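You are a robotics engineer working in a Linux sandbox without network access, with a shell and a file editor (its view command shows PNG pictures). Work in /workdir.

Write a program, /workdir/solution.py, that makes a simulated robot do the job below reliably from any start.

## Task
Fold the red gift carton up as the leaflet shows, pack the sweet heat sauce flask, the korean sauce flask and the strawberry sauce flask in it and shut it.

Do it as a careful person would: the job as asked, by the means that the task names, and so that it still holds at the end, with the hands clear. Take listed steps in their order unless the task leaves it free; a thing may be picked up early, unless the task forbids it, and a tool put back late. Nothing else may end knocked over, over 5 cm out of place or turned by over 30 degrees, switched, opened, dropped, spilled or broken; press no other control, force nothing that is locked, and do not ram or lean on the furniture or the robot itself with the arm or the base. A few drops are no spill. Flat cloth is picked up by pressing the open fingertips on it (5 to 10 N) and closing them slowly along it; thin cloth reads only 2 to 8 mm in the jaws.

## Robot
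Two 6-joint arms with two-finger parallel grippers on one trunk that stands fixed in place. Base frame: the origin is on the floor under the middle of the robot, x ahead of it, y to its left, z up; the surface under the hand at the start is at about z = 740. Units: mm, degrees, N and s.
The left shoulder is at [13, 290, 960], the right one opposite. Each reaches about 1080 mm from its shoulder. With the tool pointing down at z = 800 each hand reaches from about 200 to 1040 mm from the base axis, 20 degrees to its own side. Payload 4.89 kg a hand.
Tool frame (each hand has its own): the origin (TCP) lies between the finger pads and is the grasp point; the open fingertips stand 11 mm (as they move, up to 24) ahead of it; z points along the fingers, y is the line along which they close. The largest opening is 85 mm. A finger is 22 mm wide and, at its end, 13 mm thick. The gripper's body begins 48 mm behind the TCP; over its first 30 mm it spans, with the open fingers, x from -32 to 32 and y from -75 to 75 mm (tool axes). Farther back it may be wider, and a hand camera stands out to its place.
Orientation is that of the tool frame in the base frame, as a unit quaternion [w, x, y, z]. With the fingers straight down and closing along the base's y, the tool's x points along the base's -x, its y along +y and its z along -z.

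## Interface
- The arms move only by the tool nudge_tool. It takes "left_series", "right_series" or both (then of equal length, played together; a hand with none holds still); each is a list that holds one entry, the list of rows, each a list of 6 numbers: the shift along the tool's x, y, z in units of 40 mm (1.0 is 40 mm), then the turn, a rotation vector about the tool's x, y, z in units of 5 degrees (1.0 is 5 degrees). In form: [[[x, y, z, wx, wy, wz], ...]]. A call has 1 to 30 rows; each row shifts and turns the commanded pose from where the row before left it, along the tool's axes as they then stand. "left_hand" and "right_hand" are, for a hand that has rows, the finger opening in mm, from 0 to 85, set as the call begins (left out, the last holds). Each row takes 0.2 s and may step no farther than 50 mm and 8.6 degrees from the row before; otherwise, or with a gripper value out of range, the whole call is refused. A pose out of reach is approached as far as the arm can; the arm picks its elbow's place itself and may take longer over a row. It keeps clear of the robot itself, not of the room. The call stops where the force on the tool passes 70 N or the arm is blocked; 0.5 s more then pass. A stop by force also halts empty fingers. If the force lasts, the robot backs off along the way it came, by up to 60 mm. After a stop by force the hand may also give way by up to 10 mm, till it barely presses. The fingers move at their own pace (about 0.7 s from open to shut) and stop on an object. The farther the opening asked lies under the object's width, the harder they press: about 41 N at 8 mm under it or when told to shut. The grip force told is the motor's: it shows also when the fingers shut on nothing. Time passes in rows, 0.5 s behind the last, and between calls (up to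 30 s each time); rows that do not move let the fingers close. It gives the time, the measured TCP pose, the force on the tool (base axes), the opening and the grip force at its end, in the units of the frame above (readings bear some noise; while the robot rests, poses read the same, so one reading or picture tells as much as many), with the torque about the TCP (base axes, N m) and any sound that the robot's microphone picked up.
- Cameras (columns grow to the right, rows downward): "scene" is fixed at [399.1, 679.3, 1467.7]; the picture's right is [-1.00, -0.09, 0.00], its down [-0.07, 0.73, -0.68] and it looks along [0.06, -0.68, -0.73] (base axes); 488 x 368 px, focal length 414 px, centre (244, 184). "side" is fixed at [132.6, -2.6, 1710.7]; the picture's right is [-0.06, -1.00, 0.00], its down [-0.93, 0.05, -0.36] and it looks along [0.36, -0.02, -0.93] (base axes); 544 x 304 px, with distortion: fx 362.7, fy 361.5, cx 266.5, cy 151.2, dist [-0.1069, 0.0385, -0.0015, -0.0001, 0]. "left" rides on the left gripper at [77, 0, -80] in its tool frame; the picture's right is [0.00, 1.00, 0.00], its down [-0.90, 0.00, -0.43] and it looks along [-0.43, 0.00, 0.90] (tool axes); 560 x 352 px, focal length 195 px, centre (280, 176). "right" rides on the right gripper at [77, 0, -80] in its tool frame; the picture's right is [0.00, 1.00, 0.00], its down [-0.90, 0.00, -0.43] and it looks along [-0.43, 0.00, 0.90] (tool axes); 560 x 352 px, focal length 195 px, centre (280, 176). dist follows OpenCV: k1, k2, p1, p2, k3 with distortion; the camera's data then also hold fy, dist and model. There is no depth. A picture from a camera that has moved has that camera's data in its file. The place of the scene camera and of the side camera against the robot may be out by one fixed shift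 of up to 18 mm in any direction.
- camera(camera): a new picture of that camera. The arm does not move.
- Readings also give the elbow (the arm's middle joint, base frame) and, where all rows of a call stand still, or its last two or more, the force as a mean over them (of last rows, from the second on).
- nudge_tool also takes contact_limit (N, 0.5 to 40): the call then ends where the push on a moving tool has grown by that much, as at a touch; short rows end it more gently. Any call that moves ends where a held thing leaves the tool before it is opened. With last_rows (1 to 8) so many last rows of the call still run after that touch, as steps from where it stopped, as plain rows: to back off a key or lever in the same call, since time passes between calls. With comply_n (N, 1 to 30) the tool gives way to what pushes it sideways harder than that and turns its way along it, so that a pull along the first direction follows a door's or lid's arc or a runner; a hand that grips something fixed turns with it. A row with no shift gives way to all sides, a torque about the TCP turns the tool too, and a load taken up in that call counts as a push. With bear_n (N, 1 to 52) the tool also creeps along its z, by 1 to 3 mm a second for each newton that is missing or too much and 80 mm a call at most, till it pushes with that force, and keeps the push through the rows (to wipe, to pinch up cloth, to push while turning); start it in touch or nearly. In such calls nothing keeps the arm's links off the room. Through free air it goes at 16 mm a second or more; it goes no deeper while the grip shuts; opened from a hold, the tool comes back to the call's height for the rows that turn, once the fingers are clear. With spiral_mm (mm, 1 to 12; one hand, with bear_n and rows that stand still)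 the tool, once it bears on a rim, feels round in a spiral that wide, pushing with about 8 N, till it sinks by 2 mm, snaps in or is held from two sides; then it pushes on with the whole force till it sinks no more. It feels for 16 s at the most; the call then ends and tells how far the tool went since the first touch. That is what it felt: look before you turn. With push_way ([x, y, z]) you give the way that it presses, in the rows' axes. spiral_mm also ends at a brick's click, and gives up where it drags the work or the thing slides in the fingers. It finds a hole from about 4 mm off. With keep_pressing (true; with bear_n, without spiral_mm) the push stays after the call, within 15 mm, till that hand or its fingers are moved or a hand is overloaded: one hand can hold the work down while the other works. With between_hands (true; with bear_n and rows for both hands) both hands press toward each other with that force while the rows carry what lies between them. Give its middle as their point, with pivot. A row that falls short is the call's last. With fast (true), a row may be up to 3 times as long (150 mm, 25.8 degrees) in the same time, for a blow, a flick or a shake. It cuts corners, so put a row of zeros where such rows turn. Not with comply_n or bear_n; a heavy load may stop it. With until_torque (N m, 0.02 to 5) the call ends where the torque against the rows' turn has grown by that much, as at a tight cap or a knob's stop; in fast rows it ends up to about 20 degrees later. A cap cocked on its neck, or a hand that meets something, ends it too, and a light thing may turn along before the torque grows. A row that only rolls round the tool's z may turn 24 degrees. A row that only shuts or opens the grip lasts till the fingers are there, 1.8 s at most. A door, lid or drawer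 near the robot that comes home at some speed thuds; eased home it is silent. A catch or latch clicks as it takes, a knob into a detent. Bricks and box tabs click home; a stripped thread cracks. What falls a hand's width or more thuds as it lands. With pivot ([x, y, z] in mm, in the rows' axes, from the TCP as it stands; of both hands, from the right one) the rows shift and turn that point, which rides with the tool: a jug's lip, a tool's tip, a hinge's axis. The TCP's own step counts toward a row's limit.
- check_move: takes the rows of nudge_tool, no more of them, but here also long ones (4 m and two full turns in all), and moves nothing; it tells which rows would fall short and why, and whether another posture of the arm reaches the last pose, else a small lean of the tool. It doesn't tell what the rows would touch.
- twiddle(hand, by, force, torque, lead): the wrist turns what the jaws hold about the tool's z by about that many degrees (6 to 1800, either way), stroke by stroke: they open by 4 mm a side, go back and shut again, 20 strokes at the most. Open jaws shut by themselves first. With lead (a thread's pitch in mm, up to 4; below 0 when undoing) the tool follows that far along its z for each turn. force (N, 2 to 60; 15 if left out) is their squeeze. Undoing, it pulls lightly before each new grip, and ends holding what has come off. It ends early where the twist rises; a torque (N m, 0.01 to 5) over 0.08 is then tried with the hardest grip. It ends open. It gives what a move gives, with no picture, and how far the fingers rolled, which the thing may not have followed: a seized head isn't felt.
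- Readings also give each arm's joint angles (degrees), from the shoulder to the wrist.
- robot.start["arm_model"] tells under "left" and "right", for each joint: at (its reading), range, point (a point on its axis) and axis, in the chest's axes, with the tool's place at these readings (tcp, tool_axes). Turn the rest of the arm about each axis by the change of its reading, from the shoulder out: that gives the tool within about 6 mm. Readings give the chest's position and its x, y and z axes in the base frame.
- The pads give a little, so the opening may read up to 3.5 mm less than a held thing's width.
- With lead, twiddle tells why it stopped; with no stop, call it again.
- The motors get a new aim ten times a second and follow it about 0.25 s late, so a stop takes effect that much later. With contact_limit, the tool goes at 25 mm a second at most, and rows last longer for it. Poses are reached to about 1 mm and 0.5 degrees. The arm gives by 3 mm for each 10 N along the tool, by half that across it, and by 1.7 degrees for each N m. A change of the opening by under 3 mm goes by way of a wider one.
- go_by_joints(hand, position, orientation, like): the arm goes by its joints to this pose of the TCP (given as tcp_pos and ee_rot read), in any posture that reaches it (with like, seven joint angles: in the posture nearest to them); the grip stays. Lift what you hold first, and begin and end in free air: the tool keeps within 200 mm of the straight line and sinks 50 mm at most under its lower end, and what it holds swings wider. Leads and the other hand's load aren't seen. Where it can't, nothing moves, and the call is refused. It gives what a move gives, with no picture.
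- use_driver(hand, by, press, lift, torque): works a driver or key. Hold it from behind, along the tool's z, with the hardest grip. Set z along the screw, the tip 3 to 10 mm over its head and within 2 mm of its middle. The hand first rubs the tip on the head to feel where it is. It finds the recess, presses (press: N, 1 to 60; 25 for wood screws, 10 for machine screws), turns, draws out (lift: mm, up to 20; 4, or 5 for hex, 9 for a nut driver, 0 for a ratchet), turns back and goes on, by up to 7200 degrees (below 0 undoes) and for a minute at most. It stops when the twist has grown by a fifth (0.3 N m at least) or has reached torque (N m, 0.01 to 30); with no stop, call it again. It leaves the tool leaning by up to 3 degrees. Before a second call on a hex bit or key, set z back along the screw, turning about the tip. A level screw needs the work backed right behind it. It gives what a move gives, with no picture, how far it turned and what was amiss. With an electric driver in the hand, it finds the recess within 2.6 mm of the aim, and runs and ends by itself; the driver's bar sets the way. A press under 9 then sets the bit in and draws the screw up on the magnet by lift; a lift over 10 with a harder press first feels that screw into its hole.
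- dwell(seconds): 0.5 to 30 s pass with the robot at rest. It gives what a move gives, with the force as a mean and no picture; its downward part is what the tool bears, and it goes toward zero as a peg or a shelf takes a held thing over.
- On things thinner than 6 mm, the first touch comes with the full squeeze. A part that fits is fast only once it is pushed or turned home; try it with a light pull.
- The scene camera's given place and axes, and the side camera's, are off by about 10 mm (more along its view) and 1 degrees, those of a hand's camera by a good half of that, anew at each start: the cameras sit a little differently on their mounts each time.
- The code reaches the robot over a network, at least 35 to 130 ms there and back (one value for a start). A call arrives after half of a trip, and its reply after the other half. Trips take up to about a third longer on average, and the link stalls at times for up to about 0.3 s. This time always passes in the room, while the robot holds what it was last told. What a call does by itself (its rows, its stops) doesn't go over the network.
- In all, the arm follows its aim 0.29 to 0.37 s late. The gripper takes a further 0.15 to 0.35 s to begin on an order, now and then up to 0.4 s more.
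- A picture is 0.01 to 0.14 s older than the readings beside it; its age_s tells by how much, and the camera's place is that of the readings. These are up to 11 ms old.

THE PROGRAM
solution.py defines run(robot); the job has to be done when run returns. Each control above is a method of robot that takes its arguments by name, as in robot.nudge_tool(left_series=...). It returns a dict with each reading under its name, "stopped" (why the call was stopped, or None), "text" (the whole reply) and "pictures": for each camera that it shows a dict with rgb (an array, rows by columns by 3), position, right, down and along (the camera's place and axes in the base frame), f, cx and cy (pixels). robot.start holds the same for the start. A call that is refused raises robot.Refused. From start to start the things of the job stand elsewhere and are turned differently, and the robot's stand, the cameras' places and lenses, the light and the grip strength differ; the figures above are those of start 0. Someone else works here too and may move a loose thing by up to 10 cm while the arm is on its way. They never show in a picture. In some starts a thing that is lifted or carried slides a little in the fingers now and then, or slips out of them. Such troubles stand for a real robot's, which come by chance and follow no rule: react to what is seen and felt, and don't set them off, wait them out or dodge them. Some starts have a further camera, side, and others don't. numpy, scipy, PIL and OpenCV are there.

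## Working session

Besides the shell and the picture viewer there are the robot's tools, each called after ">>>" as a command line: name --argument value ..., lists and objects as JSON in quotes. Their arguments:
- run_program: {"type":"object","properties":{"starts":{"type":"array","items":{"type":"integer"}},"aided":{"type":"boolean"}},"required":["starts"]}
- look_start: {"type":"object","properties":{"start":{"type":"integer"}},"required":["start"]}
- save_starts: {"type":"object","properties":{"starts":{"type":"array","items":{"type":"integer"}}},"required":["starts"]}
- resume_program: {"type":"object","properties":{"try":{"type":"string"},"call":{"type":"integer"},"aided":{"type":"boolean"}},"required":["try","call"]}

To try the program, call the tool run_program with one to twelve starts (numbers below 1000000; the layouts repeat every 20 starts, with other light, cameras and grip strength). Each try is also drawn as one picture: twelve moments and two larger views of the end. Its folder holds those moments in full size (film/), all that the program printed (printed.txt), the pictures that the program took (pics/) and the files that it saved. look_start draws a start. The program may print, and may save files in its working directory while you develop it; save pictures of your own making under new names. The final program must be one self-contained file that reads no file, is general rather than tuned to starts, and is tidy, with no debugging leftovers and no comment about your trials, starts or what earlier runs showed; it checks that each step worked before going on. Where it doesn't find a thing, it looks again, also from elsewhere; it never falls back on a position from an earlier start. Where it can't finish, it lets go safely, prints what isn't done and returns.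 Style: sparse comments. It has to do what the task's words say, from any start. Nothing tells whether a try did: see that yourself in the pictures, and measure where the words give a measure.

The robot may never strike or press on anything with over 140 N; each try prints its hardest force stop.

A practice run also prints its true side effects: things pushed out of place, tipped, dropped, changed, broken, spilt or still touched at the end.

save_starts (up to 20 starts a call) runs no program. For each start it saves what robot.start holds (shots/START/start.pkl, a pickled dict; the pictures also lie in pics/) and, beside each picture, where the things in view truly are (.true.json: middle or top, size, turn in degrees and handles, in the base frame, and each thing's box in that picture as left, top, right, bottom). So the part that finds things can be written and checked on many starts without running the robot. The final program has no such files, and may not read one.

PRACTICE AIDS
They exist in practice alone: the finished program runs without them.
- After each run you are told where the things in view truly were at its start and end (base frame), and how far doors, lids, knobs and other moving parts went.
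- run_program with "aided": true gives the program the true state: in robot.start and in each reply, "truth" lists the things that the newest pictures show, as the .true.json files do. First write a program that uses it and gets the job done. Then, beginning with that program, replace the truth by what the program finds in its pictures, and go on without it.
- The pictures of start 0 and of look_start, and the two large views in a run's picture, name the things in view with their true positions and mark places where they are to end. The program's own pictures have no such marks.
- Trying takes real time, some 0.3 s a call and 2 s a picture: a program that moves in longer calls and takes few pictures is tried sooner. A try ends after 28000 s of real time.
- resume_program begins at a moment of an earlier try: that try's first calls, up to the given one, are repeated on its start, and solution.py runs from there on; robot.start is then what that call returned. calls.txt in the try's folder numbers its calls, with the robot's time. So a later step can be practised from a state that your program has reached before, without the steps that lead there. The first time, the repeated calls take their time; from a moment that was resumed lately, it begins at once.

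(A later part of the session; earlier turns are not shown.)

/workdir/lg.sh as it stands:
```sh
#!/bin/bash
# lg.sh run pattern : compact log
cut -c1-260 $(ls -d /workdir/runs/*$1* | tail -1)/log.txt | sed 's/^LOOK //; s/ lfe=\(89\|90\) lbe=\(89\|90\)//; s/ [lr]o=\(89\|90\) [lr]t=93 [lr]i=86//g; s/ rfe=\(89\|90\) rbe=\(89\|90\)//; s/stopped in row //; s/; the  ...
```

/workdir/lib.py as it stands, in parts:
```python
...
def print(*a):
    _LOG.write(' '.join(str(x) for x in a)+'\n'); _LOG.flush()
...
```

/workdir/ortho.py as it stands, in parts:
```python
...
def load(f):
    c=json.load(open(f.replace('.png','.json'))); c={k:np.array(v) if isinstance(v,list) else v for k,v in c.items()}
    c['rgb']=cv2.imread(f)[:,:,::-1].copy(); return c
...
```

>>> run_program --starts '[361,364,379,362,367,370,375,378]' --aided true

```text
start 361: the program ran to its end; ended at 745 s after 462 calls; force stops 0; side effects: none; picture: runs/053_start361/film.png
truly, at the start (base frame, mm): red gift carton middle [325.0, 329.0, 741.0], turned -74.0 degrees; sweet heat sauce flask middle [464.0, -120.0, 752.0], turned 74.0 degrees; red gift carton inside top [328.0, 330.0, 743.0], turned -74.0 degrees; korean sauce flask middle [387.0, -93.0, 752.0], turned 67.0 degrees; strawberry sauce flask middle [309.0, -66.0, 752.0], turned 73.0 degrees; gift carton leaflet middle [717.0, -50.0, 873.0], turned -93.0 degrees; red gift carton tuck flap middle [569.0, 398.0, 741.0], turned to -0.0 degrees (shut 90.0, open 0.0); red gift carton left lid wing middle [463.0, 470.0, 741.0], turned to 0.0 degrees (shut 90.0, open 0.0); cream flask tray middle [386.0, -95.0, 747.0], turned 71.0 degrees; red gift carton lid middle [490.0, 376.0, 741.0], turned to -0.0 degrees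 (shut 90.0, open 0.0); red gift carton left back ear middle [379.0, 451.0, 741.0], turned to 0.0 degrees (shut 90.0, open 0.0); green napkin middle [714.0, 691.0, 755.0]; red gift carton right inner wall middle [378.0, 141.0, 741.0], turned to -0.0 degrees (shut 90.0, open 0.0); red gift carton back wall middle [408.0, 353.0, 741.0], turned to -0.0 degrees (shut 90.0, open 0.0); red gift carton right lid wing middle [516.0, 281.0, 741.0], turned to 0.0 degrees (shut 90.0, open 0.0); red gift carton right wall top middle [367.0, 177.0, 741.0], turned to -0.0 degrees (shut 90.0, open 0.0)
truly, at the end (base frame, mm): red gift carton middle [533.0, 240.0, 741.0], turned -89.0 degrees; sweet heat sauce flask middle [528.0, 240.0, 751.0], turned 89.0 degrees; red gift carton inside top [537.0, 240.0, 743.0], turned -89.0 degrees; korean sauce flask middle [528.0, 238.0, 768.0], turned 92.0 degrees; strawberry sauce flask middle [531.0, 238.0, 785.0], turned 91.0 degrees; red gift carton left wall top middle [533.0, 320.0, 813.0], turned to 88.5 degrees (shut 90.0, open 0.0); red gift carton right wall top middle [534.0, 159.0, 812.0], turned to 91.5 degrees (shut 90.0, open 0.0); red gift carton left lid wing middle [535.0, 310.0, 784.0], turned to 93.3 degrees (shut 90.0, open 0.0); red gift carton left outer wall middle [533.0, 323.0, 777.0], turned to 89.6 degrees (shut 90.0, open 0.0); red gift carton right outer wall middle [534.0, 156.0, 777.0], turned to 89.6 degrees (shut 90.0, open 0.0); red gift carton right lid wing middle [536.0, 170.0, 784.0], turned to 94.4 degrees (shut 90.0, open 0.0); red gift carton right front ear middle [502.0, 159.0, 778.0], turned to 89.4 degrees (shut 90.0, open 0.0); red gift carton left inner wall middle [533.0, 316.0, 778.0],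 turned to 91.0 degrees (shut 90.0, open 0.0); red gift carton left front ear middle [500.0, 319.0, 778.0], turned to 89.4 degrees (shut 90.0, open 0.0); red gift carton right inner wall middle [534.0, 163.0, 778.0], turned to 88.0 degrees (shut 90.0, open 0.0); red gift carton left back ear middle [561.0, 320.0, 775.0], turned to 89.5 degrees (shut 90.0, open 0.0)
truly, parts that move: red gift carton tuck flap turns from 90 (shut) to 0 (open) degrees: -0 at the start, -16.6 to 112.9 on the way, 87.9 at the end; red gift carton left lid wing turns from 90 (shut) to 0 (open) degrees: 0 at the start, 0 to 164.6 on the way, 93.3 at the end; red gift carton lid turns from 90 (shut) to 0 (open) degrees: -0 at the start, -87.4 to 91.6 on the way, 91.6 at the end; red gift carton left back ear turns from 90 (shut) to 0 (open) degrees: 0 at the start, -78.7 to 145.4 on the way, 89.5 at the end; red gift carton right inner wall turns from 90 (shut) to 0 (open) degrees: -0 at the start, -0.1 to 134.6 on the way, 88 at the end; red gift carton back wall turns from 90 (shut) to 0 (open) degrees: -0 at the start, -0.1 to 166.4 on the way, 84.1 at the end; red gift carton right lid wing turns from 90 (shut) to 0 (open) degrees: 0 at the start, 0 to 166.7 on the way, 94.4 at the end; red gift carton right wall top turns from 90 (shut) to 0 (open) degrees: -0 at the start, -0 to 94.9 on the way, 91.5 at the end
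The carton is folded, packed and shut.

start 364: the program ran to its end; ended at 781 s after 473 calls; force stops 0; side effects: none; picture: runs/053_start364/film.png
truly, at the start (base frame, mm): red gift carton middle [505.0, 191.0, 741.0], turned -86.0 degrees; sweet heat sauce flask middle [334.0, -119.0, 752.0], turned -178.0 degrees; red gift carton inside top [509.0, 192.0, 743.0], turned -86.0 degrees; korean sauce flask middle [332.0, -201.0, 752.0], turned 175.0 degrees; strawberry sauce flask middle [331.0, -283.0, 752.0], turned -179.0 degrees; gift carton leaflet middle [692.0, -199.0, 873.0], turned -81.0 degrees; red gift carton left lid wing middle [669.0, 301.0, 741.0], turned to 0.0 degrees (shut 90.0, open 0.0); red gift carton lid middle [677.0, 204.0, 741.0], turned to -0.0 degrees (shut 90.0, open 0.0); red gift carton left back ear middle [583.0, 300.0, 741.0], turned to 0.0 degrees (shut 90.0, open 0.0); red gift carton tuck flap middle [758.0, 209.0, 741.0], turned to -0.0 degrees (shut 90.0, open 0.0); red gift carton back wall middle [592.0, 198.0, 741.0], turned to -0.0 degrees (shut 90.0, open 0.0); red gift carton right lid wing middle [683.0, 106.0, 741.0], turned to 0.0 degrees (shut 90.0, open 0.0); red gift carton left outer wall middle [497.0, 310.0, 741.0], turned to 0.0 degrees (shut 90.0, open 0.0); red gift carton left wall top middle [494.0, 349.0, 741.0], turned to -0.0 degrees (shut 90.0, open 0.0); red gift carton right back ear middle [598.0, 95.0, 741.0], turned to 0.0 degrees (shut 90.0, open 0.0); red gift carton left inner wall middle [491.0, 387.0, 741.0], turned to -0.0 degrees (shut 90.0, open 0.0)
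truly, at the end (base frame, mm): red gift carton middle [529.0, 235.0, 741.0], turned -86.0 degrees; red gift carton inside top [533.0, 236.0, 743.0], turned -86.0 degrees; red gift carton left wall top middle [523.0, 315.0, 813.0], turned to 88.6 degrees (shut 90.0, open 0.0); red gift carton right wall top middle [535.0, 155.0, 812.0], turned to 91.9 degrees (shut 90.0, open 0.0); red gift carton left outer wall middle [522.0, 319.0, 777.0], turned to 89.6 degrees (shut 90.0, open 0.0); red gift carton left lid wing middle [526.0, 305.0, 784.0], turned to 94.1 degrees (shut 90.0, open 0.0); red gift carton left front ear middle [490.0, 313.0, 778.0], turned to 89.4 degrees (shut 90.0, open 0.0); red gift carton left inner wall middle [523.0, 311.0, 778.0], turned to 90.8 degrees (shut 90.0, open 0.0); red gift carton right outer wall middle [535.0, 152.0, 777.0], turned to 89.6 degrees (shut 90.0, open 0.0); red gift carton right lid wing middle [536.0, 165.0, 784.0], turned to 93.1 degrees (shut 90.0, open 0.0); red gift carton right front ear middle [503.0, 153.0, 778.0], turned to 89.4 degrees (shut 90.0, open 0.0); red gift carton left back ear middle [551.0, 317.0, 775.0], turned to 89.5 degrees (shut 90.0, open 0.0); red gift carton right inner wall middle [534.0, 159.0, 778.0], turned to 87.5 degrees (shut 90.0, open 0.0); red gift carton right back ear middle [563.0, 157.0, 775.0], turned to 89.5 degrees (shut 90.0, open 0.0); red gift carton lid middle [529.0, 235.0, 810.0], turned to 91.5 degrees (shut 90.0, open 0.0); red gift carton tuck flap middle [480.0, 232.0, 776.0], turned to 88.0 degrees (shut 90.0, open 0.0)
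truly, parts that move: red gift carton left lid wing turns from 90 (shut) to 0 (open) degrees: 0 at the start, 0 to 165.9 on the way, 94.1 at the end; red gift carton lid turns from 90 (shut) to 0 (open) degrees: -0 at the start, -86.8 to 91.6 on the way, 91.5 at the end; red gift carton left back ear turns from 90 (shut) to 0 (open) degrees: 0 at the start, -78.8 to 148 on the way, 89.5 at the end; red gift carton tuck flap turns from 90 (shut) to 0 (open) degrees: -0 at the start, -15.8 to 112.6 on the way, 88 at the end; red gift carton back wall turns from 90 (shut) to 0 (open) degrees: -0 at the start, -0 to 166.1 on the way, 91.1 at the end; red gift carton right lid wing turns from 90 (shut) to 0 (open) degrees: 0 at the start, 0 to 164.4 on the way, 93.1 at the end; red gift carton left outer wall turns from 90 (shut) to 0 (open) degrees: 0 at the start, -0.2 to 90.4 on the way, 89.6 at the end; red gift carton left wall top turns from 90 (shut) to 0 (open) degrees: -0 at the start, -0 to 94.8 on the way, 88.6 at the end
The carton is folded, packed and shut.

start 379: the program ran to its end; ended at 735 s after 446 calls; force stops 0; side effects: none; picture: runs/053_start379/film.png
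truly, at the start (base frame, mm): red gift carton middle [464.0, 153.0, 741.0], turned -31.0 degrees; sweet heat sauce flask middle [646.0, -111.0, 752.0], turned 97.0 degrees; red gift carton inside top [466.0, 157.0, 743.0], turned -31.0 degrees; korean sauce flask middle [565.0, -116.0, 752.0], turned 90.0 degrees; strawberry sauce flask middle [483.0, -122.0, 752.0], turned 96.0 degrees; red gift carton tuck flap middle [593.0, 372.0, 741.0], turned to -0.0 degrees (shut 90.0, open 0.0); red gift carton right lid wing middle [635.0, 251.0, 741.0], turned to 0.0 degrees (shut 90.0, open 0.0); red gift carton lid middle [551.0, 302.0, 741.0], turned to -0.0 degrees (shut 90.0, open 0.0); cream flask tray middle [565.0, -119.0, 747.0], turned 94.0 degrees; red gift carton right back ear middle [596.0, 175.0, 741.0], turned to 0.0 degrees (shut 90.0, open 0.0); red gift carton left lid wing middle [467.0, 351.0, 741.0], turned to 0.0 degrees (shut 90.0, open 0.0); red gift carton back wall middle [508.0, 228.0, 741.0], turned to -0.0 degrees (shut 90.0, open 0.0); gift carton leaflet middle [824.0, -151.0, 873.0], turned -92.0 degrees; red gift carton right front ear middle [508.0, 28.0, 741.0], turned to -0.0 degrees (shut 90.0, open 0.0); green napkin middle [814.0, 591.0, 755.0]; red gift carton left back ear middle [419.0, 279.0, 741.0], turned to 0.0 degrees (shut 90.0, open 0.0)
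truly, at the end (base frame, mm): red gift carton middle [532.0, 239.0, 741.0], turned -88.0 degrees; sweet heat sauce flask middle [531.0, 237.0, 751.0], turned 93.0 degrees; red gift carton inside top [536.0, 239.0, 743.0], turned -88.0 degrees; korean sauce flask middle [527.0, 236.0, 768.0], turned 92.0 degrees; strawberry sauce flask middle [531.0, 237.0, 785.0], turned 91.0 degrees; red gift carton left wall top middle [530.0, 319.0, 813.0], turned to 88.9 degrees (shut 90.0, open 0.0); red gift carton right wall top middle [534.0, 159.0, 812.0], turned to 92.1 degrees (shut 90.0, open 0.0); red gift carton left outer wall middle [530.0, 323.0, 777.0], turned to 89.6 degrees (shut 90.0, open 0.0); red gift carton left lid wing middle [532.0, 309.0, 784.0], turned to 94.0 degrees (shut 90.0, open 0.0); red gift carton right outer wall middle [534.0, 156.0, 777.0], turned to 89.6 degrees (shut 90.0, open 0.0); red gift carton right lid wing middle [536.0, 169.0, 784.0], turned to 94.1 degrees (shut 90.0, open 0.0); red gift carton left inner wall middle [530.0, 315.0, 778.0], turned to 90.5 degrees (shut 90.0, open 0.0); red gift carton left front ear middle [499.0, 318.0, 777.0], turned to 89.4 degrees (shut 90.0, open 0.0); red gift carton right front ear middle [503.0, 158.0, 777.0], turned to 89.4 degrees (shut 90.0, open 0.0); red gift carton right inner wall middle [534.0, 163.0, 778.0], turned to 87.3 degrees (shut 90.0, open 0.0); red gift carton left back ear middle [558.0, 320.0, 775.0], turned to 89.5 degrees (shut 90.0, open 0.0)
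truly, parts that move: red gift carton tuck flap turns from 90 (shut) to 0 (open) degrees: -0 at the start, -17.9 to 115.1 on the way, 88 at the end; red gift carton right lid wing turns from 90 (shut) to 0 (open) degrees: 0 at the start, 0 to 166.1 on the way, 94.1 at the end; red gift carton lid turns from 90 (shut) to 0 (open) degrees: -0 at the start, -92.5 to 91.6 on the way, 91.5 at the end; red gift carton right back ear turns from 90 (shut) to 0 (open) degrees: 0 at the start, -78.8 to 148.7 on the way, 89.5 at the end; red gift carton left lid wing turns from 90 (shut) to 0 (open) degrees: 0 at the start, 0 to 166 on the way, 94 at the end; red gift carton back wall turns from 90 (shut) to 0 (open) degrees: -0 at the start, -0 to 165.9 on the way, 91.1 at the end; red gift carton right front ear turns from 90 (shut) to 0 (open) degrees: -0 at the start, -78.7 to 146.6 on the way, 89.4 at the end; red gift carton left back ear turns from 90 (shut) to 0 (open) degrees: 0 at the start, -78.8 to 148 on the way, 89.5 at the end
The carton is folded, packed and shut.

start 362: the program ran to its end; ended at 720 s after 425 calls; force stops 0; side effects: none; picture: runs/053_start362/film.png
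truly, at the start (base frame, mm): red gift carton middle [500.0, 128.0, 741.0], turned -65.0 degrees; sweet heat sauce flask middle [395.0, -262.0, 752.0], turned -83.0 degrees; red gift carton inside top [504.0, 130.0, 743.0], turned -65.0 degrees; korean sauce flask middle [476.0, -256.0, 752.0], turned -90.0 degrees; strawberry sauce flask middle [558.0, -250.0, 752.0], turned -84.0 degrees; red gift carton left lid wing middle [615.0, 288.0, 741.0], turned to 0.0 degrees (shut 90.0, open 0.0); red gift carton lid middle [657.0, 200.0, 741.0], turned to -0.0 degrees (shut 90.0, open 0.0); cream flask tray middle [476.0, -253.0, 747.0], turned -86.0 degrees; red gift carton tuck flap middle [731.0, 234.0, 741.0], turned to -0.0 degrees (shut 90.0, open 0.0); gift carton leaflet middle [768.0, -208.0, 873.0], turned -95.0 degrees; red gift carton back wall middle [579.0, 164.0, 741.0], turned to -0.0 degrees (shut 90.0, open 0.0); red gift carton left back ear middle [535.0, 257.0, 741.0], turned to 0.0 degrees (shut 90.0, open 0.0); red gift carton right lid wing middle [697.0, 110.0, 741.0], turned to 0.0 degrees (shut 90.0, open 0.0); red gift carton right back ear middle [621.0, 70.0, 741.0], turned to 0.0 degrees (shut 90.0, open 0.0); red gift carton left outer wall middle [451.0, 236.0, 741.0], turned to 0.0 degrees (shut 90.0, open 0.0); red gift carton left wall top middle [434.0, 271.0, 741.0], turned to -0.0 degrees (shut 90.0, open 0.0)
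truly, at the end (base frame, mm): red gift carton middle [532.0, 237.0, 741.0], turned -88.0 degrees; sweet heat sauce flask middle [530.0, 238.0, 751.0], turned -89.0 degrees; red gift carton inside top [536.0, 237.0, 743.0], turned -88.0 degrees; korean sauce flask middle [528.0, 233.0, 768.0], turned -90.0 degrees; strawberry sauce flask middle [533.0, 236.0, 785.0], turned -87.0 degrees; red gift carton left wall top middle [530.0, 317.0, 813.0], turned to 90.1 degrees (shut 90.0, open 0.0); red gift carton right wall top middle [535.0, 157.0, 812.0], turned to 91.3 degrees (shut 90.0, open 0.0); red gift carton right outer wall middle [535.0, 154.0, 777.0], turned to 89.6 degrees (shut 90.0, open 0.0); red gift carton left outer wall middle [530.0, 321.0, 777.0], turned to 89.6 degrees (shut 90.0, open 0.0); red gift carton right lid wing middle [537.0, 167.0, 784.0], turned to 94.3 degrees (shut 90.0, open 0.0); red gift carton left lid wing middle [532.0, 306.0, 784.0], turned to 96.2 degrees (shut 90.0, open 0.0); red gift carton right front ear middle [503.0, 156.0, 777.0], turned to 89.4 degrees (shut 90.0, open 0.0); red gift carton left inner wall middle [530.0, 313.0, 778.0], turned to 89.3 degrees (shut 90.0, open 0.0); red gift carton right inner wall middle [535.0, 161.0, 778.0], turned to 88.1 degrees (shut 90.0, open 0.0); red gift carton left front ear middle [498.0, 316.0, 777.0], turned to 89.4 degrees (shut 90.0, open 0.0); red gift carton left back ear middle [558.0, 318.0, 775.0], turned to 89.5 degrees (shut 90.0, open 0.0)
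truly, parts that move: red gift carton left lid wing turns from 90 (shut) to 0 (open) degrees: 0 at the start, 0 to 167.6 on the way, 96.2 at the end; red gift carton lid turns from 90 (shut) to 0 (open) degrees: -0 at the start, -86 to 91.6 on the way, 91.5 at the end; red gift carton tuck flap turns from 90 (shut) to 0 (open) degrees: -0 at the start, -16.7 to 114.7 on the way, 88 at the end; red gift carton back wall turns from 90 (shut) to 0 (open) degrees: -0 at the start, -0 to 166.4 on the way, 84 at the end; red gift carton left back ear turns from 90 (shut) to 0 (open) degrees: 0 at the start, -78.7 to 147.4 on the way, 89.5 at the end; red gift carton right lid wing turns from 90 (shut) to 0 (open) degrees: 0 at the start, 0 to 166.2 on the way, 94.3 at the end; red gift carton right back ear turns from 90 (shut) to 0 (open) degrees: 0 at the start, -78.7 to 146.8 on the way, 89.5 at the end; red gift carton left outer wall turns from 90 (shut) to 0 (open) degrees: 0 at the start, -0.2 to 90.4 on the way, 89.6 at the end
The carton is folded, packed and shut.

start 367: the program ran to its end; ended at 879 s after 535 calls; force stops 1, the hardest at 70 N; side effects: none; picture: runs/053_start367/film.png
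truly, at the start (base frame, mm): red gift carton middle [403.0, 247.0, 741.0], turned -81.0 degrees; sweet heat sauce flask middle [509.0, -207.0, 752.0], turned 54.0 degrees; red gift carton inside top [407.0, 248.0, 743.0], turned -81.0 degrees; korean sauce flask middle [445.0, -155.0, 752.0], turned 47.0 degrees; strawberry sauce flask middle [381.0, -103.0, 752.0], turned 53.0 degrees; cream flask tray middle [443.0, -157.0, 747.0], turned 51.0 degrees; gift carton leaflet middle [716.0, -97.0, 873.0], turned -89.0 degrees; red gift carton left lid wing middle [557.0, 370.0, 741.0], turned to 0.0 degrees (shut 90.0, open 0.0); red gift carton tuck flap middle [654.0, 286.0, 741.0], turned to -0.0 degrees (shut 90.0, open 0.0); red gift carton lid middle [573.0, 274.0, 741.0], turned to -0.0 degrees (shut 90.0, open 0.0); red gift carton left back ear middle [471.0, 362.0, 741.0], turned to 0.0 degrees (shut 90.0, open 0.0); red gift carton back wall middle [489.0, 260.0, 741.0], turned to -0.0 degrees (shut 90.0, open 0.0); red gift carton right lid wing middle [587.0, 176.0, 741.0], turned to 0.0 degrees (shut 90.0, open 0.0); red gift carton right inner wall middle [433.0, 54.0, 741.0], turned to -0.0 degrees (shut 90.0, open 0.0); red gift carton left outer wall middle [384.0, 365.0, 741.0], turned to 0.0 degrees (shut 90.0, open 0.0); red gift carton right back ear middle [503.0, 159.0, 741.0], turned to 0.0 degrees (shut 90.0, open 0.0)
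truly, at the end (base frame, mm): red gift carton middle [529.0, 244.0, 741.0], turned -91.0 degrees; sweet heat sauce flask middle [523.0, 242.0, 751.0], turned 88.0 degrees; red gift carton inside top [533.0, 243.0, 743.0], turned -91.0 degrees; korean sauce flask middle [522.0, 237.0, 768.0], turned 92.0 degrees; strawberry sauce flask middle [529.0, 240.0, 785.0], turned 89.0 degrees; red gift carton tuck flap middle [558.0, 243.0, 924.0], turned to 67.5 degrees (shut 90.0, open 0.0); red gift carton left lid wing middle [564.0, 312.0, 861.0], turned to 95.4 degrees (shut 90.0, open 0.0); red gift carton right lid wing middle [560.0, 173.0, 861.0], turned to 94.8 degrees (shut 90.0, open 0.0); red gift carton left wall top middle [532.0, 324.0, 813.0], turned to 87.9 degrees (shut 90.0, open 0.0); red gift carton right wall top middle [527.0, 163.0, 812.0], turned to 91.1 degrees (shut 90.0, open 0.0); red gift carton lid middle [588.0, 242.0, 862.0], turned to 6.8 degrees (shut 90.0, open 0.0); red gift carton left outer wall middle [532.0, 327.0, 777.0], turned to 89.6 degrees (shut 90.0, open 0.0); red gift carton left inner wall middle [531.0, 320.0, 778.0], turned to 91.5 degrees (shut 90.0, open 0.0); red gift carton left front ear middle [500.0, 324.0, 777.0], turned to 89.4 degrees (shut 90.0, open 0.0); red gift carton left back ear middle [564.0, 323.0, 778.0], turned to 89.4 degrees (shut 90.0, open 0.0); red gift carton right outer wall middle [527.0, 160.0, 777.0], turned to 89.6 degrees (shut 90.0, open 0.0)
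truly, parts that move: red gift carton left lid wing turns from 90 (shut) to 0 (open) degrees: 0 at the start, 0 to 168.5 on the way, 95.4 at the end; red gift carton tuck flap turns from 90 (shut) to 0 (open) degrees: -0 at the start, -15.6 to 115 on the way, 67.5 at the end; red gift carton lid turns from 90 (shut) to 0 (open) degrees: -0 at the start, -86.8 to 84.1 on the way, 6.8 at the end; red gift carton left back ear turns from 90 (shut) to 0 (open) degrees: 0 at the start, -78.8 to 148.1 on the way, 89.4 at the end; red gift carton back wall turns from 90 (shut) to 0 (open) degrees: -0 at the start, -0.1 to 166 on the way, 83.9 at the end; red gift carton right lid wing turns from 90 (shut) to 0 (open) degrees: 0 at the start, 0 to 167 on the way, 94.8 at the end; red gift carton right inner wall turns from 90 (shut) to 0 (open) degrees: -0 at the start, -0.1 to 136.6 on the way, 88.3 at the end; red gift carton left outer wall turns from 90 (shut) to 0 (open) degrees: 0 at the start, -4.3 to 90.4 on the way, 89.6 at the end
Stopped: the lid does not stay shut. Not done: shut the lid.

start 370: the program ran to its end; ended at 715 s after 423 calls; force stops 0; side effects: none; picture: runs/053_start370/film.png
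truly, at the start (base frame, mm): red gift carton middle [353.0, 234.0, 741.0], turned -86.0 degrees; sweet heat sauce flask middle [360.0, -201.0, 752.0], turned -129.0 degrees; red gift carton inside top [357.0, 234.0, 743.0], turned -86.0 degrees; korean sauce flask middle [421.0, -256.0, 752.0], turned -136.0 degrees; strawberry sauce flask middle [482.0, -311.0, 752.0], turned -130.0 degrees; gift carton leaflet middle [712.0, -159.0, 873.0], turned -92.0 degrees; red gift carton lid middle [526.0, 245.0, 741.0], turned to -0.0 degrees (shut 90.0, open 0.0); red gift carton tuck flap middle [607.0, 251.0, 741.0], turned to -0.0 degrees (shut 90.0, open 0.0); red gift carton right lid wing middle [531.0, 147.0, 741.0], turned to 0.0 degrees (shut 90.0, open 0.0); red gift carton left lid wing middle [518.0, 343.0, 741.0], turned to 0.0 degrees (shut 90.0, open 0.0); red gift carton back wall middle [440.0, 240.0, 741.0], turned to -0.0 degrees (shut 90.0, open 0.0); red gift carton right back ear middle [446.0, 137.0, 741.0], turned to 0.0 degrees (shut 90.0, open 0.0); red gift carton left back ear middle [432.0, 342.0, 741.0], turned to 0.0 degrees (shut 90.0, open 0.0); red gift carton right outer wall middle [361.0, 115.0, 741.0], turned to 0.0 degrees (shut 90.0, open 0.0); red gift carton left outer wall middle [346.0, 353.0, 741.0], turned to 0.0 degrees (shut 90.0, open 0.0); red gift carton right wall top middle [364.0, 76.0, 741.0], turned to -0.0 degrees (shut 90.0, open 0.0)
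truly, at the end (base frame, mm): red gift carton middle [532.0, 235.0, 741.0], turned -87.0 degrees; sweet heat sauce flask middle [527.0, 233.0, 751.0], turned -88.0 degrees; red gift carton inside top [536.0, 235.0, 743.0], turned -87.0 degrees; korean sauce flask middle [524.0, 234.0, 768.0], turned -88.0 degrees; strawberry sauce flask middle [528.0, 231.0, 785.0], turned -87.0 degrees; red gift carton left wall top middle [528.0, 315.0, 813.0], turned to 90.1 degrees (shut 90.0, open 0.0); red gift carton right wall top middle [536.0, 155.0, 812.0], turned to 91.3 degrees (shut 90.0, open 0.0); red gift carton left outer wall middle [528.0, 319.0, 777.0], turned to 89.6 degrees (shut 90.0, open 0.0); red gift carton left lid wing middle [530.0, 305.0, 784.0], turned to 94.1 degrees (shut 90.0, open 0.0); red gift carton right outer wall middle [536.0, 152.0, 777.0], turned to 89.6 degrees (shut 90.0, open 0.0); red gift carton right lid wing middle [538.0, 165.0, 784.0], turned to 93.6 degrees (shut 90.0, open 0.0); red gift carton left front ear middle [496.0, 313.0, 778.0], turned to 89.4 degrees (shut 90.0, open 0.0); red gift carton left inner wall middle [528.0, 311.0, 778.0], turned to 89.3 degrees (shut 90.0, open 0.0); red gift carton right front ear middle [504.0, 153.0, 778.0], turned to 89.4 degrees (shut 90.0, open 0.0); red gift carton right inner wall middle [536.0, 159.0, 778.0], turned to 88.1 degrees (shut 90.0, open 0.0); red gift carton left back ear middle [556.0, 317.0, 775.0], turned to 89.5 degrees (shut 90.0, open 0.0)
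truly, parts that move: red gift carton lid turns from 90 (shut) to 0 (open) degrees: -0 at the start, -86.5 to 91.6 on the way, 91.5 at the end; red gift carton tuck flap turns from 90 (shut) to 0 (open) degrees: -0 at the start, -16.8 to 116 on the way, 88 at the end; red gift carton right lid wing turns from 90 (shut) to 0 (open) degrees: 0 at the start, 0 to 164.9 on the way, 93.6 at the end; red gift carton left lid wing turns from 90 (shut) to 0 (open) degrees: 0 at the start, 0 to 165.9 on the way, 94.1 at the end; red gift carton back wall turns from 90 (shut) to 0 (open) degrees: -0 at the start, -0 to 165.9 on the way, 91.1 at the end; red gift carton right back ear turns from 90 (shut) to 0 (open) degrees: 0 at the start, -78.8 to 145.1 on the way, 89.5 at the end; red gift carton left back ear turns from 90 (shut) to 0 (open) degrees: 0 at the start, -78.8 to 147.7 on the way, 89.5 at the end; red gift carton right outer wall turns from 90 (shut) to 0 (open) degrees: 0 at the start, -4.7 to 94.3 on the way, 89.6 at the end
The carton is folded, packed and shut.

start 375: the program ran to its end; ended at 858 s after 534 calls; force stops 0; side effects: none; picture: runs/053_start375/film.png
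truly, at the start (base frame, mm): red gift carton middle [432.0, 209.0, 741.0], turned -79.0 degrees; sweet heat sauce flask middle [573.0, -113.0, 752.0], turned 175.0 degrees; red gift carton inside top [436.0, 210.0, 743.0], turned -79.0 degrees; korean sauce flask middle [561.0, -194.0, 752.0], turned 168.0 degrees; strawberry sauce flask middle [549.0, -275.0, 752.0], turned 174.0 degrees; red gift carton left lid wing middle [583.0, 337.0, 741.0], turned to 0.0 degrees (shut 90.0, open 0.0); red gift carton tuck flap middle [682.0, 257.0, 741.0], turned to -0.0 degrees (shut 90.0, open 0.0); red gift carton lid middle [602.0, 241.0, 741.0], turned to -0.0 degrees (shut 90.0, open 0.0); cream flask tray middle [564.0, -195.0, 747.0], turned 172.0 degrees; gift carton leaflet middle [785.0, -220.0, 873.0], turned -90.0 degrees; red gift carton left back ear middle [497.0, 326.0, 741.0], turned to 0.0 degrees (shut 90.0, open 0.0); red gift carton back wall middle [518.0, 225.0, 741.0], turned to -0.0 degrees (shut 90.0, open 0.0); red gift carton right lid wing middle [619.0, 145.0, 741.0], turned to 0.0 degrees (shut 90.0, open 0.0); green napkin middle [764.0, 541.0, 755.0]; red gift carton left outer wall middle [410.0, 326.0, 741.0], turned to 0.0 degrees (shut 90.0, open 0.0); red gift carton right back ear middle [536.0, 124.0, 741.0], turned to 0.0 degrees (shut 90.0, open 0.0)
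truly, at the end (base frame, mm): red gift carton middle [522.0, 236.0, 741.0], turned -88.0 degrees; sweet heat sauce flask middle [613.0, -82.0, 752.0], turned 170.0 degrees; red gift carton inside top [526.0, 236.0, 743.0], turned -88.0 degrees; korean sauce flask middle [593.0, -134.0, 752.0], turned 171.0 degrees; strawberry sauce flask middle [555.0, -259.0, 752.0], turned 174.0 degrees; red gift carton lid middle [617.0, 239.0, 845.0], turned to -44.0 degrees (shut 90.0, open 0.0); red gift carton tuck flap middle [678.0, 242.0, 899.0], turned to 1.1 degrees (shut 90.0, open 0.0); red gift carton left wall top middle [518.0, 316.0, 812.0], turned to 92.7 degrees (shut 90.0, open 0.0); red gift carton left lid wing middle [612.0, 337.0, 844.0], turned to 0.0 degrees (shut 90.0, open 0.0); red gift carton right wall top middle [525.0, 155.0, 812.0], turned to 93.6 degrees (shut 90.0, open 0.0); red gift carton right lid wing middle [620.0, 141.0, 844.0], turned to 0.0 degrees (shut 90.0, open 0.0); red gift carton front wall middle [468.0, 233.0, 777.0], turned to 87.0 degrees (shut 90.0, open 0.0); red gift carton left inner wall middle [519.0, 312.0, 778.0], turned to 86.7 degrees (shut 90.0, open 0.0); red gift carton left front ear middle [488.0, 314.0, 777.0], turned to 89.4 degrees (shut 90.0, open 0.0); red gift carton left outer wall middle [518.0, 319.0, 777.0], turned to 89.6 degrees (shut 90.0, open 0.0); red gift carton left back ear middle [550.0, 317.0, 777.0], turned to 89.4 degrees (shut 90.0, open 0.0)
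truly, parts that move: red gift carton left lid wing turns from 90 (shut) to 0 (open) degrees: 0 at the start, 0 to 0 on the way, 0 at the end; red gift carton tuck flap turns from 90 (shut) to 0 (open) degrees: -0 at the start, -16.8 to 62.4 on the way, 1.1 at the end; red gift carton lid turns from 90 (shut) to 0 (open) degrees: -0 at the start, -86.2 to 6.1 on the way, -44 at the end; red gift carton left back ear turns from 90 (shut) to 0 (open) degrees: 0 at the start, -78.8 to 147.4 on the way, 89.4 at the end; red gift carton back wall turns from 90 (shut) to 0 (open) degrees: -0 at the start, -0.1 to 166.2 on the way, 85 at the end; red gift carton right lid wing turns from 90 (shut) to 0 (open) degrees: 0 at the start, 0 to 0 on the way, 0 at the end; red gift carton left outer wall turns from 90 (shut) to 0 (open) degrees: 0 at the start, -0.2 to 90.4 on the way, 89.6 at the end; red gift carton right back ear turns from 90 (shut) to 0 (open) degrees: 0 at the start, -78.8 to 147.1 on the way, 89.4 at the end
Stopped: the sweet heat flask cannot be picked up. Not done: pack the sweet heat flask, pack the korean flask, pack the strawberry flask, fold the wings, fold the tuck flap, shut the lid.

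start 378: the program ran to its end; ended at 714 s after 411 calls; force stops 0; side effects: none; picture: runs/053_start378/film.png
truly, at the start (base frame, mm): red gift carton middle [575.0, 229.0, 741.0], turned -63.0 degrees; sweet heat sauce flask middle [484.0, -228.0, 752.0], turned -56.0 degrees; red gift carton inside top [579.0, 231.0, 743.0], turned -63.0 degrees; korean sauce flask middle [554.0, -185.0, 752.0], turned -63.0 degrees; strawberry sauce flask middle [624.0, -142.0, 752.0], turned -57.0 degrees; red gift carton left outer wall middle [521.0, 335.0, 741.0], turned to 0.0 degrees (shut 90.0, open 0.0); red gift carton left wall top middle [503.0, 370.0, 741.0], turned to -0.0 degrees (shut 90.0, open 0.0); red gift carton left front ear middle [452.0, 282.0, 741.0], turned to -0.0 degrees (shut 90.0, open 0.0); red gift carton left back ear middle [605.0, 359.0, 741.0], turned to 0.0 degrees (shut 90.0, open 0.0); red gift carton left inner wall middle [486.0, 403.0, 741.0], turned to -0.0 degrees (shut 90.0, open 0.0); red gift carton front wall middle [498.0, 190.0, 741.0], turned to -0.0 degrees (shut 90.0, open 0.0); red gift carton back wall middle [653.0, 269.0, 741.0], turned to -0.0 degrees (shut 90.0, open 0.0); red gift carton left lid wing middle [683.0, 394.0, 741.0], turned to 0.0 degrees (shut 90.0, open 0.0); cream flask tray middle [552.0, -183.0, 747.0], turned -59.0 degrees; red gift carton lid middle [729.0, 307.0, 741.0], turned to -0.0 degrees (shut 90.0, open 0.0); red gift carton right outer wall middle [629.0, 123.0, 741.0], turned to 0.0 degrees (shut 90.0, open 0.0)
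truly, at the end (base frame, mm): red gift carton middle [535.0, 236.0, 741.0], turned -87.0 degrees; sweet heat sauce flask middle [535.0, 234.0, 751.0], turned -88.0 degrees; red gift carton inside top [539.0, 237.0, 743.0], turned -87.0 degrees; korean sauce flask middle [530.0, 233.0, 768.0], turned -89.0 degrees; strawberry sauce flask middle [532.0, 234.0, 785.0], turned -88.0 degrees; red gift carton left wall top middle [531.0, 317.0, 813.0], turned to 89.8 degrees (shut 90.0, open 0.0); red gift carton right wall top middle [539.0, 156.0, 812.0], turned to 91.2 degrees (shut 90.0, open 0.0); red gift carton left outer wall middle [531.0, 320.0, 777.0], turned to 89.6 degrees (shut 90.0, open 0.0); red gift carton left lid wing middle [534.0, 306.0, 784.0], turned to 94.4 degrees (shut 90.0, open 0.0); red gift carton right outer wall middle [539.0, 153.0, 777.0], turned to 89.6 degrees (shut 90.0, open 0.0); red gift carton right lid wing middle [541.0, 167.0, 784.0], turned to 94.4 degrees (shut 90.0, open 0.0); red gift carton left front ear middle [499.0, 315.0, 778.0], turned to 89.4 degrees (shut 90.0, open 0.0); red gift carton left inner wall middle [532.0, 313.0, 778.0], turned to 89.6 degrees (shut 90.0, open 0.0); red gift carton right front ear middle [507.0, 155.0, 778.0], turned to 89.4 degrees (shut 90.0, open 0.0); red gift carton right inner wall middle [539.0, 160.0, 778.0], turned to 88.2 degrees (shut 90.0, open 0.0); red gift carton left back ear middle [560.0, 318.0, 775.0], turned to 89.5 degrees (shut 90.0, open 0.0)
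truly, parts that move: red gift carton left outer wall turns from 90 (shut) to 0 (open) degrees: 0 at the start, -0.3 to 90.4 on the way, 89.6 at the end; red gift carton left wall top turns from 90 (shut) to 0 (open) degrees: -0 at the start, -0 to 94.2 on the way, 89.8 at the end; red gift carton left front ear turns from 90 (shut) to 0 (open) degrees: -0 at the start, -78.7 to 145.6 on the way, 89.4 at the end; red gift carton left back ear turns from 90 (shut) to 0 (open) degrees: 0 at the start, -78.8 to 150.7 on the way, 89.5 at the end; red gift carton left inner wall turns from 90 (shut) to 0 (open) degrees: -0 at the start, -0 to 135.1 on the way, 89.6 at the end; red gift carton front wall turns from 90 (shut) to 0 (open) degrees: -0 at the start, -0 to 166 on the way, 84.1 at the end; red gift carton back wall turns from 90 (shut) to 0 (open) degrees: -0 at the start, -0 to 166.1 on the way, 91.1 at the end; red gift carton left lid wing turns from 90 (shut) to 0 (open) degrees: 0 at the start, 0 to 166.5 on the way, 94.4 at the end
The carton is folded, packed and shut.
```

```bash
cd /workdir; ./lg.sh 053_start367 | sed -n '/^flap:/,$p' | grep -vE "inspect:.*travel|hold_down|lift|^hold_rim|hold_rim.*approach" | sed 's/ [lr][fb]e=[0-9]*//g; s/ [lr][to]=[0-9()]*//g' | cut -c1-140 | head -40; grep -n STOP runs/053_start367/log.txt | grep -v "left the tool" | cut -c1-140
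```

```text
flap:1241 p100 t683 0.93 [527.7 237.2 -92.8] moved 2 err [1.9 -1.2] 0.2 | fr=85 ba=82 li=9 fl=57 lw=96 rw=94
 shut:1298 go r [191.6 -39.1 206.7] F [0.3 -0.7 1.2] g 0.1 other [-0.7 -1. 27.2]
 close:1265 approach l [-8.8 58.3 213.6] F [1.1 1.1 1. ] g 56.3 other [4.9 -1. 25.2]
close:1265 p104 t701 0.92 [529.7 239.1 -92.6] moved 1 err [-0.1 0.7] 0.4 | fr=85 ba=84 li=7 fl=54 lw=95 rw=93
 STOP 9 (left hand): the held thing left the tool
 close:1267 go r [86.1 -16.6 70.8] F [6.7 -3.9 16.4] g 0.1
 close:1267 go r [86. -16.6 70.7] F [4.7 -4.3 22.1] g 0.1
 close:1267 go r [86. -16.5 70.7] F [2.6 -2.2 24. ] g 0.1
 STOP 6 (left hand): the held thing left the tool
 close:1267 go r [85.1 -16.7 71.2] F [4.7 -2.7 14.8] g 0.1 other [0.5 0.7 4.5]
 close:1267 go r [85. -16.7 71. ] F [6.3 -2.7 22.3] g 0.1 other [-1.3 0.1 4.7]
 close:1267 go r [85.1 -16.7 71.1] F [4.8 -3.6 24.4] g 0.1 other [-1.4 0.2 4.2]
 STOP 3 (left hand): the held thing left the tool
 close:1267 go r [84. -16.2 71. ] F [6.5 -4. 15.1] g 0.1
 close:1267 go r [83.8 -16. 70.9] F [6.3 -2.3 22.6] g 0.1 other [-1.6 0.9 2.4]
 close:1267 go r [83.8 -16.1 70.9] F [2.7 -1.8 24.1] g 0.1
 close:1267 go l [-9.1 -27.6 90.4] F [0.8 2.8 2. ] g 70.7 other [2. -2.7 24.1]
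 close:1269 go l [-9.3 -25.1 80.8] F [0. 2.6 9.4] g 58.5 other [2.2 -1.8 23.8]
 close:1271 go l [-10.3 -18.1 142.3] F [-0.1 -0.8 -0.5] g 56.6 other [2.7 -2. 23.9]
inspect:1295 p108 t742 0.90 [528.9 240.8 -91.5] moved 5 err [1.2 -0.1] 0.5 | fr=86 ba=91 li=47 fl=56 lw=95 rw=94
 reopen:1279 approach l [-7.7 -123. 107.5] F [-0.6 0.3 -0.5] g 0.0 other [1.8 -1.7 24.4]
reopen:1279 p112 t753 0.90 [529.9 241.8 -91.7] moved 2 err [0.2 0.9] 0.3 | fr=84 ba=90 li=47 fl=54 lw=95 rw=94
 reopen:1280 go l [-10.3 -66. 191.7] F [-0.6 1.2 -0.3] g 0.0 other [1.6 -1.5 24.3]
 reopen:1281 go l [-139.7 -67. 190.7] F [0. -0.3 0.9] g 0.0 other [2.4 -1.6 24.8]
inspect:1295 p116 t765 0.96 [529.1 241.3 -91.4] moved 1 err [0.7 0.1] 0.6 | fr=87 ba=82 li=28 fl=60(65) lw=96 rw=96
 hold_rim:1231 shift r [85.7 -15.9 70.9] F [1.5 -1.7 24.9] g 0.1
 reopen:1279 approach l [-8.4 -75.7 165.3] F [-0.4 -0. -0.1] g 0.0 other [0.4 -1. 25.7]
reopen:1279 p120 t777 0.79 [530. 241.9 -91.7] moved 3 err [0.1 1.1] 0.3 | fr=86 ba=82 li=28 fl=59(65) lw=96 li=86 rw=99(95)
 reopen:1280 go l [-11.1 -60.5 188.1] F [-0.3 -0.4 0.4] g 0.0 other [1.4 -2.1 24.7]
 reopen:1281 go l [-142.1 -61.1 188. ] F [0.7 -0.5 0.7] g 0.0 other [2.7 -1.1 25.7]
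inspect:1295 p124 t788 0.90 [529.5 241. -91.3] moved 2 err [1. 0.5] 0.7 | fr=87 ba=82 li=22 fl=60(67) lw=95 li=86 rw=99(95)
 hold_rim:1231 shift r [85.1 -13.8 71.1] F [0.9 -2.3 24.8] g 0.1
 close:1265 approach l [-9.7 57.5 212.6] F [0.3 0.5 0.3] g 56.4 other [0.5 -1.7 24.6]
close:1265 p128 t799 0.89 [529.8 242.1 -91.5] moved 2 err [0.9 0.8] 0.5 | fr=86 ba=83 li=22 fl=64 lw=96 li=86 rw=98 ri=86
 close:1267 go l [-10. -28.7 86.8] F [-0.3 0.6 2.9] g 55.3 other [0.4 -1. 24.7]
 close:1269 go l [-9.8 -26.2 80.8] F [-0.6 2.3 9.3] g 57.5 other [1. -0.3 24. ]
 close:1271 go l [-10.8 -17.8 143.2] F [0.1 -0.4 -0.2] g 55.2 other [1. -0.7 23.7]
inspect:1295 p132 t824 0.89 [529.2 241.6 -90.9] moved 2 err [1.4 0.2] 1.1 | fr=86 ba=91 li=47 fl=57 lw=96 li=86(90) rw=99(95) ri=86
 hold_rim:1231 shift r [87.1 -15.7 70.5] F [0.5 1.1 24.5] g 0.1
 reopen:1279 approach l [-7.9 -122.4 105.6] F [1.2 0.1 0.3] g 0.0 other [1.4 0.3 24.6]
240:   STOP stopped in row 4 (left hand): the force on the tool passed its limit at 70 N (the readings are from after the stop); the command
```

```bash
cd /workdir; ./lg.sh 053_start375 | sed -n '/FLASK/,$p' | sed 's/array//g' | cut -c1-130 | head -42
```

```text
FLASK sweet heat seek:1085 (([575.2, -112.5]), 174) ([573.0, -113.0, 752.0], 175.0, 0)
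 pick:1096 travel r [351.6 38.5 69.1] F [0.6 0.4 0.4] g 70.3
FLASK sweet heat pick:1097 (([591.1, -137.9]), 172) ([590.0, -138.0, 752.0], 171.0, 0)
 pick:1096 travel r [381.2 83. 104.1] F [0.5 -0.1 0.6] g 70.3
FLASK sweet heat pick:1097 (([591.2, -137.7]), 172) ([590.0, -138.0, 752.0], 171.0, 0)
 pick:1104 go r [377.5 53.6 30.9] F [-0.9 -0.8 0.6] g 70.3
 pick:1105 go r [376. 53.1 20.5] F [0.4 -0.4 1. ] g 70.3
 pick:1107 go r [375.7 52.8 26.7] F [0.8 -0.1 0.5] g 70.3
 pick:1108 grip r [375.5 52.7 22.9] F [0.1 0.1 0.1] g 55.0
 pick:1109 go r [376.7 53.4 20.8] F [-1.2 -0.2 1.3] g 55.0
 pick:1110 grip r [376.4 53. 20.7] F [0.7 -1.2 8.1] g 0.1
 pick:1112 go r [375.8 53. 69. ] F [-0.5 0. 0.5] g 70.4
 pick:1096 travel r [376.4 52.2 70.3] F [0.1 0.4 -0.3] g 66.4
FLASK sweet heat pick:1097 (([591. , -143.6]), 174) ([590.0, -143.0, 752.0], 172.0, 0)
 pick:1104 go r [382.1 55.2 31.2] F [-0.8 -0.5 -0.5] g 66.4
 pick:1105 go r [383.1 52.8 20.8] F [-0.1 -0.8 0.9] g 66.4
 pick:1107 go r [381.9 53. 26.5] F [0.1 -0.6 0.4] g 66.4
 pick:1108 grip r [381.7 52.8 23.9] F [0.1 0.1 0.1] g 55.2
 pick:1109 go r [382. 52.9 20.9] F [0.7 1. 1. ] g 55.2
 pick:1110 grip r [381.5 53.1 20.6] F [0.6 -0.4 8.4] g 0.1
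 pick:1112 go r [382.4 52. 69. ] F [0.2 0.1 -0.3] g 65.7
 pick:1096 travel r [379. 24. 121.1] F [-0.2 0.3 0.3] g 59.8
FLASK sweet heat pick:1097 (([592.8, -139.1]), 168) ([592.0, -139.0, 752.0], 169.0, 0)
 pick:1104 go r [377.6 54.4 29.5] F [-0.1 0.9 0.4] g 59.8
 pick:1105 go r [376.9 55.7 20.8] F [1.3 0.2 0.9] g 60.6
 pick:1107 go r [379.1 54.8 26.9] F [-0.4 -0.2 0.8] g 60.3
 pick:1108 grip r [378.9 54.8 25.8] F [0.2 0.3 -0.2] g 55.1
 pick:1109 go r [378.1 54.8 20.7] F [-0.4 -0.9 1.3] g 55.1
 pick:1110 grip r [378.1 54.6 20.5] F [0.5 -1.4 7.7] g 0.0
 pick:1112 go r [377.3 54.8 69.5] F [-0.9 0.5 1. ] g 60.6
 pick:1096 travel r [378.4 54.2 69.4] F [0.3 -0. 0. ] g 58.0
FLASK sweet heat pick:1097 (([595.4, -132.2]), 168) ([594.0, -132.0, 752.0], 168.0, 0)
 pick:1104 go r [370.9 58.3 31.7] F [0. 0.4 -0.2] g 58.0
 pick:1105 go r [371.1 57.3 20.7] F [-1. 0.1 0.6] g 58.0
 pick:1107 go r [370.8 57.9 26.6] F [0. 0. 0.2] g 58.0
 pick:1108 grip r [370.8 58.1 26.2] F [-0.1 -0. 0.2] g 55.5
 pick:1109 go r [370.4 58.4 20.5] F [-0.5 -0.8 0.6] g 55.5
 pick:1110 grip r [371.1 57.7 20.5] F [0.4 -1.1 8.6] g 0.0
 pick:1112 go r [370.3 58.3 69.2] F [0.7 0.1 -0.5] g 58.2
 pick:1096 travel r [370.3 58.3 69.6] F [0.8 0.6 0.3] g 65.8
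FLASK sweet heat pick:1097 (([597.2, -130.2]), 168) ([596.0, -130.0, 752.0], 167.0, 0)
 pick:1104 go r [369.6 59.3 31.7] F [0.2 0.1 0.2] g 65.8
```

```bash
cd /workdir
for s in 361 364 379 362 370 378; do echo "== $s"; ./lg.sh 053_start$s | sed -n '/^flap:/,$p' | grep -E "STOP|^close|close:126[79] go l|^inspect" | sed 's/ [lr][fb]e=[0-9]*//g; s/ [lr][to]=[0-9()]*//g; s/ other.*//; s/\[5.*|//; s/ ri=[0-9()]*//' | cut -c1-90 | paste -sd';' | sed 's/  */ /g; s/close:126//g; s/inspect:1295/I/g'; done; ./lg.sh 053_start367 | sed -n '/^flap:/,$p' | grep -E "STOP|^close|close:126[79] go l|^inspect" | sed 's/ [lr][fb]e=[0-9]*//g; s/ [lr][to]=[0-9()]*//g; s/ other.*//; s/\[5.*|//; s/ ri=[0-9()]*//' | tail -6; grep -n "" runs/053_start367/calls.txt | sed -n '405,425p' | cut -c1-150; python3 -c "
import json,glob
for t in json.load(open(glob.glob('shots/15/pics/*right*.true.json')[0])):
    if 'flask' in t['name']: print({k:v for k,v in t.items() if k not in('box',)})" 2>&1 | cut -c1-250
```

```text
== 361
I p108 t681 0.91 fr=86 ba=91 li=40 fl=57 lw=88(93) rw=95;I p116 t707 0.95 fr=86 ba=84 li=9 fl=58 lw=90(90) rw=96;5 p120 t716 0.93 fr=86 ba=85 li=7 fl=57 lw=91 rw=97; STOP 12 (left hand): the held thing left the tool; 7 go l [-10.3 -29.1 87.4] F [-1.3 -0.4 3.5] g 56.4; 9 go l [-10. -26. 75.4] F [-0.3 0.7 5.8] g 58.3;I p124 t744 0.97 fr=87 ba=90 li=94 fl=88 lw=91 li=86(91) rw=97
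== 364
I p108 t717 0.89 fr=86 ba=91 li=35 fl=56 lw=93 rw=91;I p116 t745 0.94 fr=86 ba=84 li=9 fl=57 lw=96(90) rw=92;5 p120 t755 0.92 fr=85 ba=84 li=9 fl=55 lw=98(94) rw=93; 7 go l [-11.3 -28. 87. ] F [-0.1 -0.6 3. ] g 55.6; 9 go l [-10.8 -25.7 75.4] F [-0.8 0.8 6.3] g 57.8;I p124 t780 0.96 fr=87 ba=90 li=97 fl=88 lw=98(94) li=86(91) rw=93
== 379
I p104 t672 0.86 fr=87 ba=91 li=36 fl=54 lw=92 rw=93;I p112 t701 0.94 fr=87 ba=84 li=13 fl=59 lw=93 rw=95;5 p116 t711 0.92 fr=87 ba=85 li=11 fl=58 lw=93 rw=95; 7 go l [-10.4 -29.4 88.5] F [0.3 1.1 3.5] g 56.2; 9 go l [-10.6 -27.3 75.5] F [-0.1 0.6 6.1] g 57.1;I p120 t734 0.98 fr=89 ba=91 li=84 fl=88 lw=93 li=86(90) rw=95
== 362
5 p108 t691 0.86 fr=84 ba=85 li=4 fl=57 lw=91(96) rw=93; STOP 12 (left hand): the held thing left the tool; 7 go l [-9.8 -28.5 87.9] F [-0.2 0.9 4.1] g 55.7; 9 go l [-9.9 -26.9 75.6] F [0. 0.6 6.4] g 57.5;I p112 t719 0.98 fr=88 ba=90 li=87 fl=88 lw=91(96) rw=93
== 370
5 p104 t688 0.78 fr=85 ba=84 li=6 fl=56 lw=93 rw=91; 7 go l [-9.8 -28.1 88.3] F [0.1 0.1 3. ] g 56.2; 9 go l [-9.9 -26.1 75.8] F [0.6 0.5 5.7] g 57.5;I p108 t715 0.96 fr=87 ba=89 li=97 fl=88 lw=93 rw=91
== 378
5 p100 t689 0.92 fr=84 ba=85 li=5 fl=59 lw=87(94) rw=93; 7 go l [-9.7 -27.9 88. ] F [1.3 0.9 3.3] g 56.0; 9 go l [-9.8 -25.8 75.8] F [0.4 0.4 5.5] g 56.8;I p104 t713 0.98 fr=87 ba=90 li=86 fl=88 lw=88(94)(90) rw=93
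close:1265 p128 t799 0.89  fr=86 ba=83 li=22 fl=64 lw=96 li=86 rw=98
 close:1267 go l [-10. -28.7 86.8] F [-0.3 0.6 2.9] g 55.3
 close:1269 go l [-9.8 -26.2 80.8] F [-0.6 2.3 9.3] g 57.5
inspect:1295 p132 t824 0.89  fr=86 ba=91 li=47 fl=57 lw=96 li=86(90) rw=99(95)
inspect:1295 p140 t848 0.81  fr=86 ba=87 li=36 fl=64 lw=96 li=86 rw=99(95)
inspect:1295 p148 t870 0.98  fr=86 ba=83 li=7 fl=64 lw=99(95) li=86(92) rw=98
405:405 694.1 s nudge_tool
406:406 695.6 s nudge_tool
407:407 697.0 s nudge_tool
408:408 697.9 s nudge_tool
409:409 701.7 s nudge_tool
410:410 701.8 s camera
411:411 701.9 s camera
412:412 706.8 s nudge_tool
413:413 712.0 s nudge_tool
414:414 714.2 s nudge_tool
415:415 715.7 s nudge_tool
416:416 717.0 s nudge_tool
417:417 718.4 s nudge_tool
418:418 720.0 s nudge_tool
419:419 721.5 s nudge_tool
420:420 722.9 s nudge_tool
421:421 724.2 s nudge_tool
422:422 725.4 s nudge_tool
423:423 726.9 s nudge_tool
424:424 728.2 s nudge_tool
425:425 729.6 s nudge_tool
Traceback (most recent call last):
  File "<string>", line 4, in <module>
    if 'flask' in t['name']: print({k:v for k,v in t.items() if k not in('box',)})
                  ~^^^^^^^^
TypeError: string indices must be integers, not 'str'
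```

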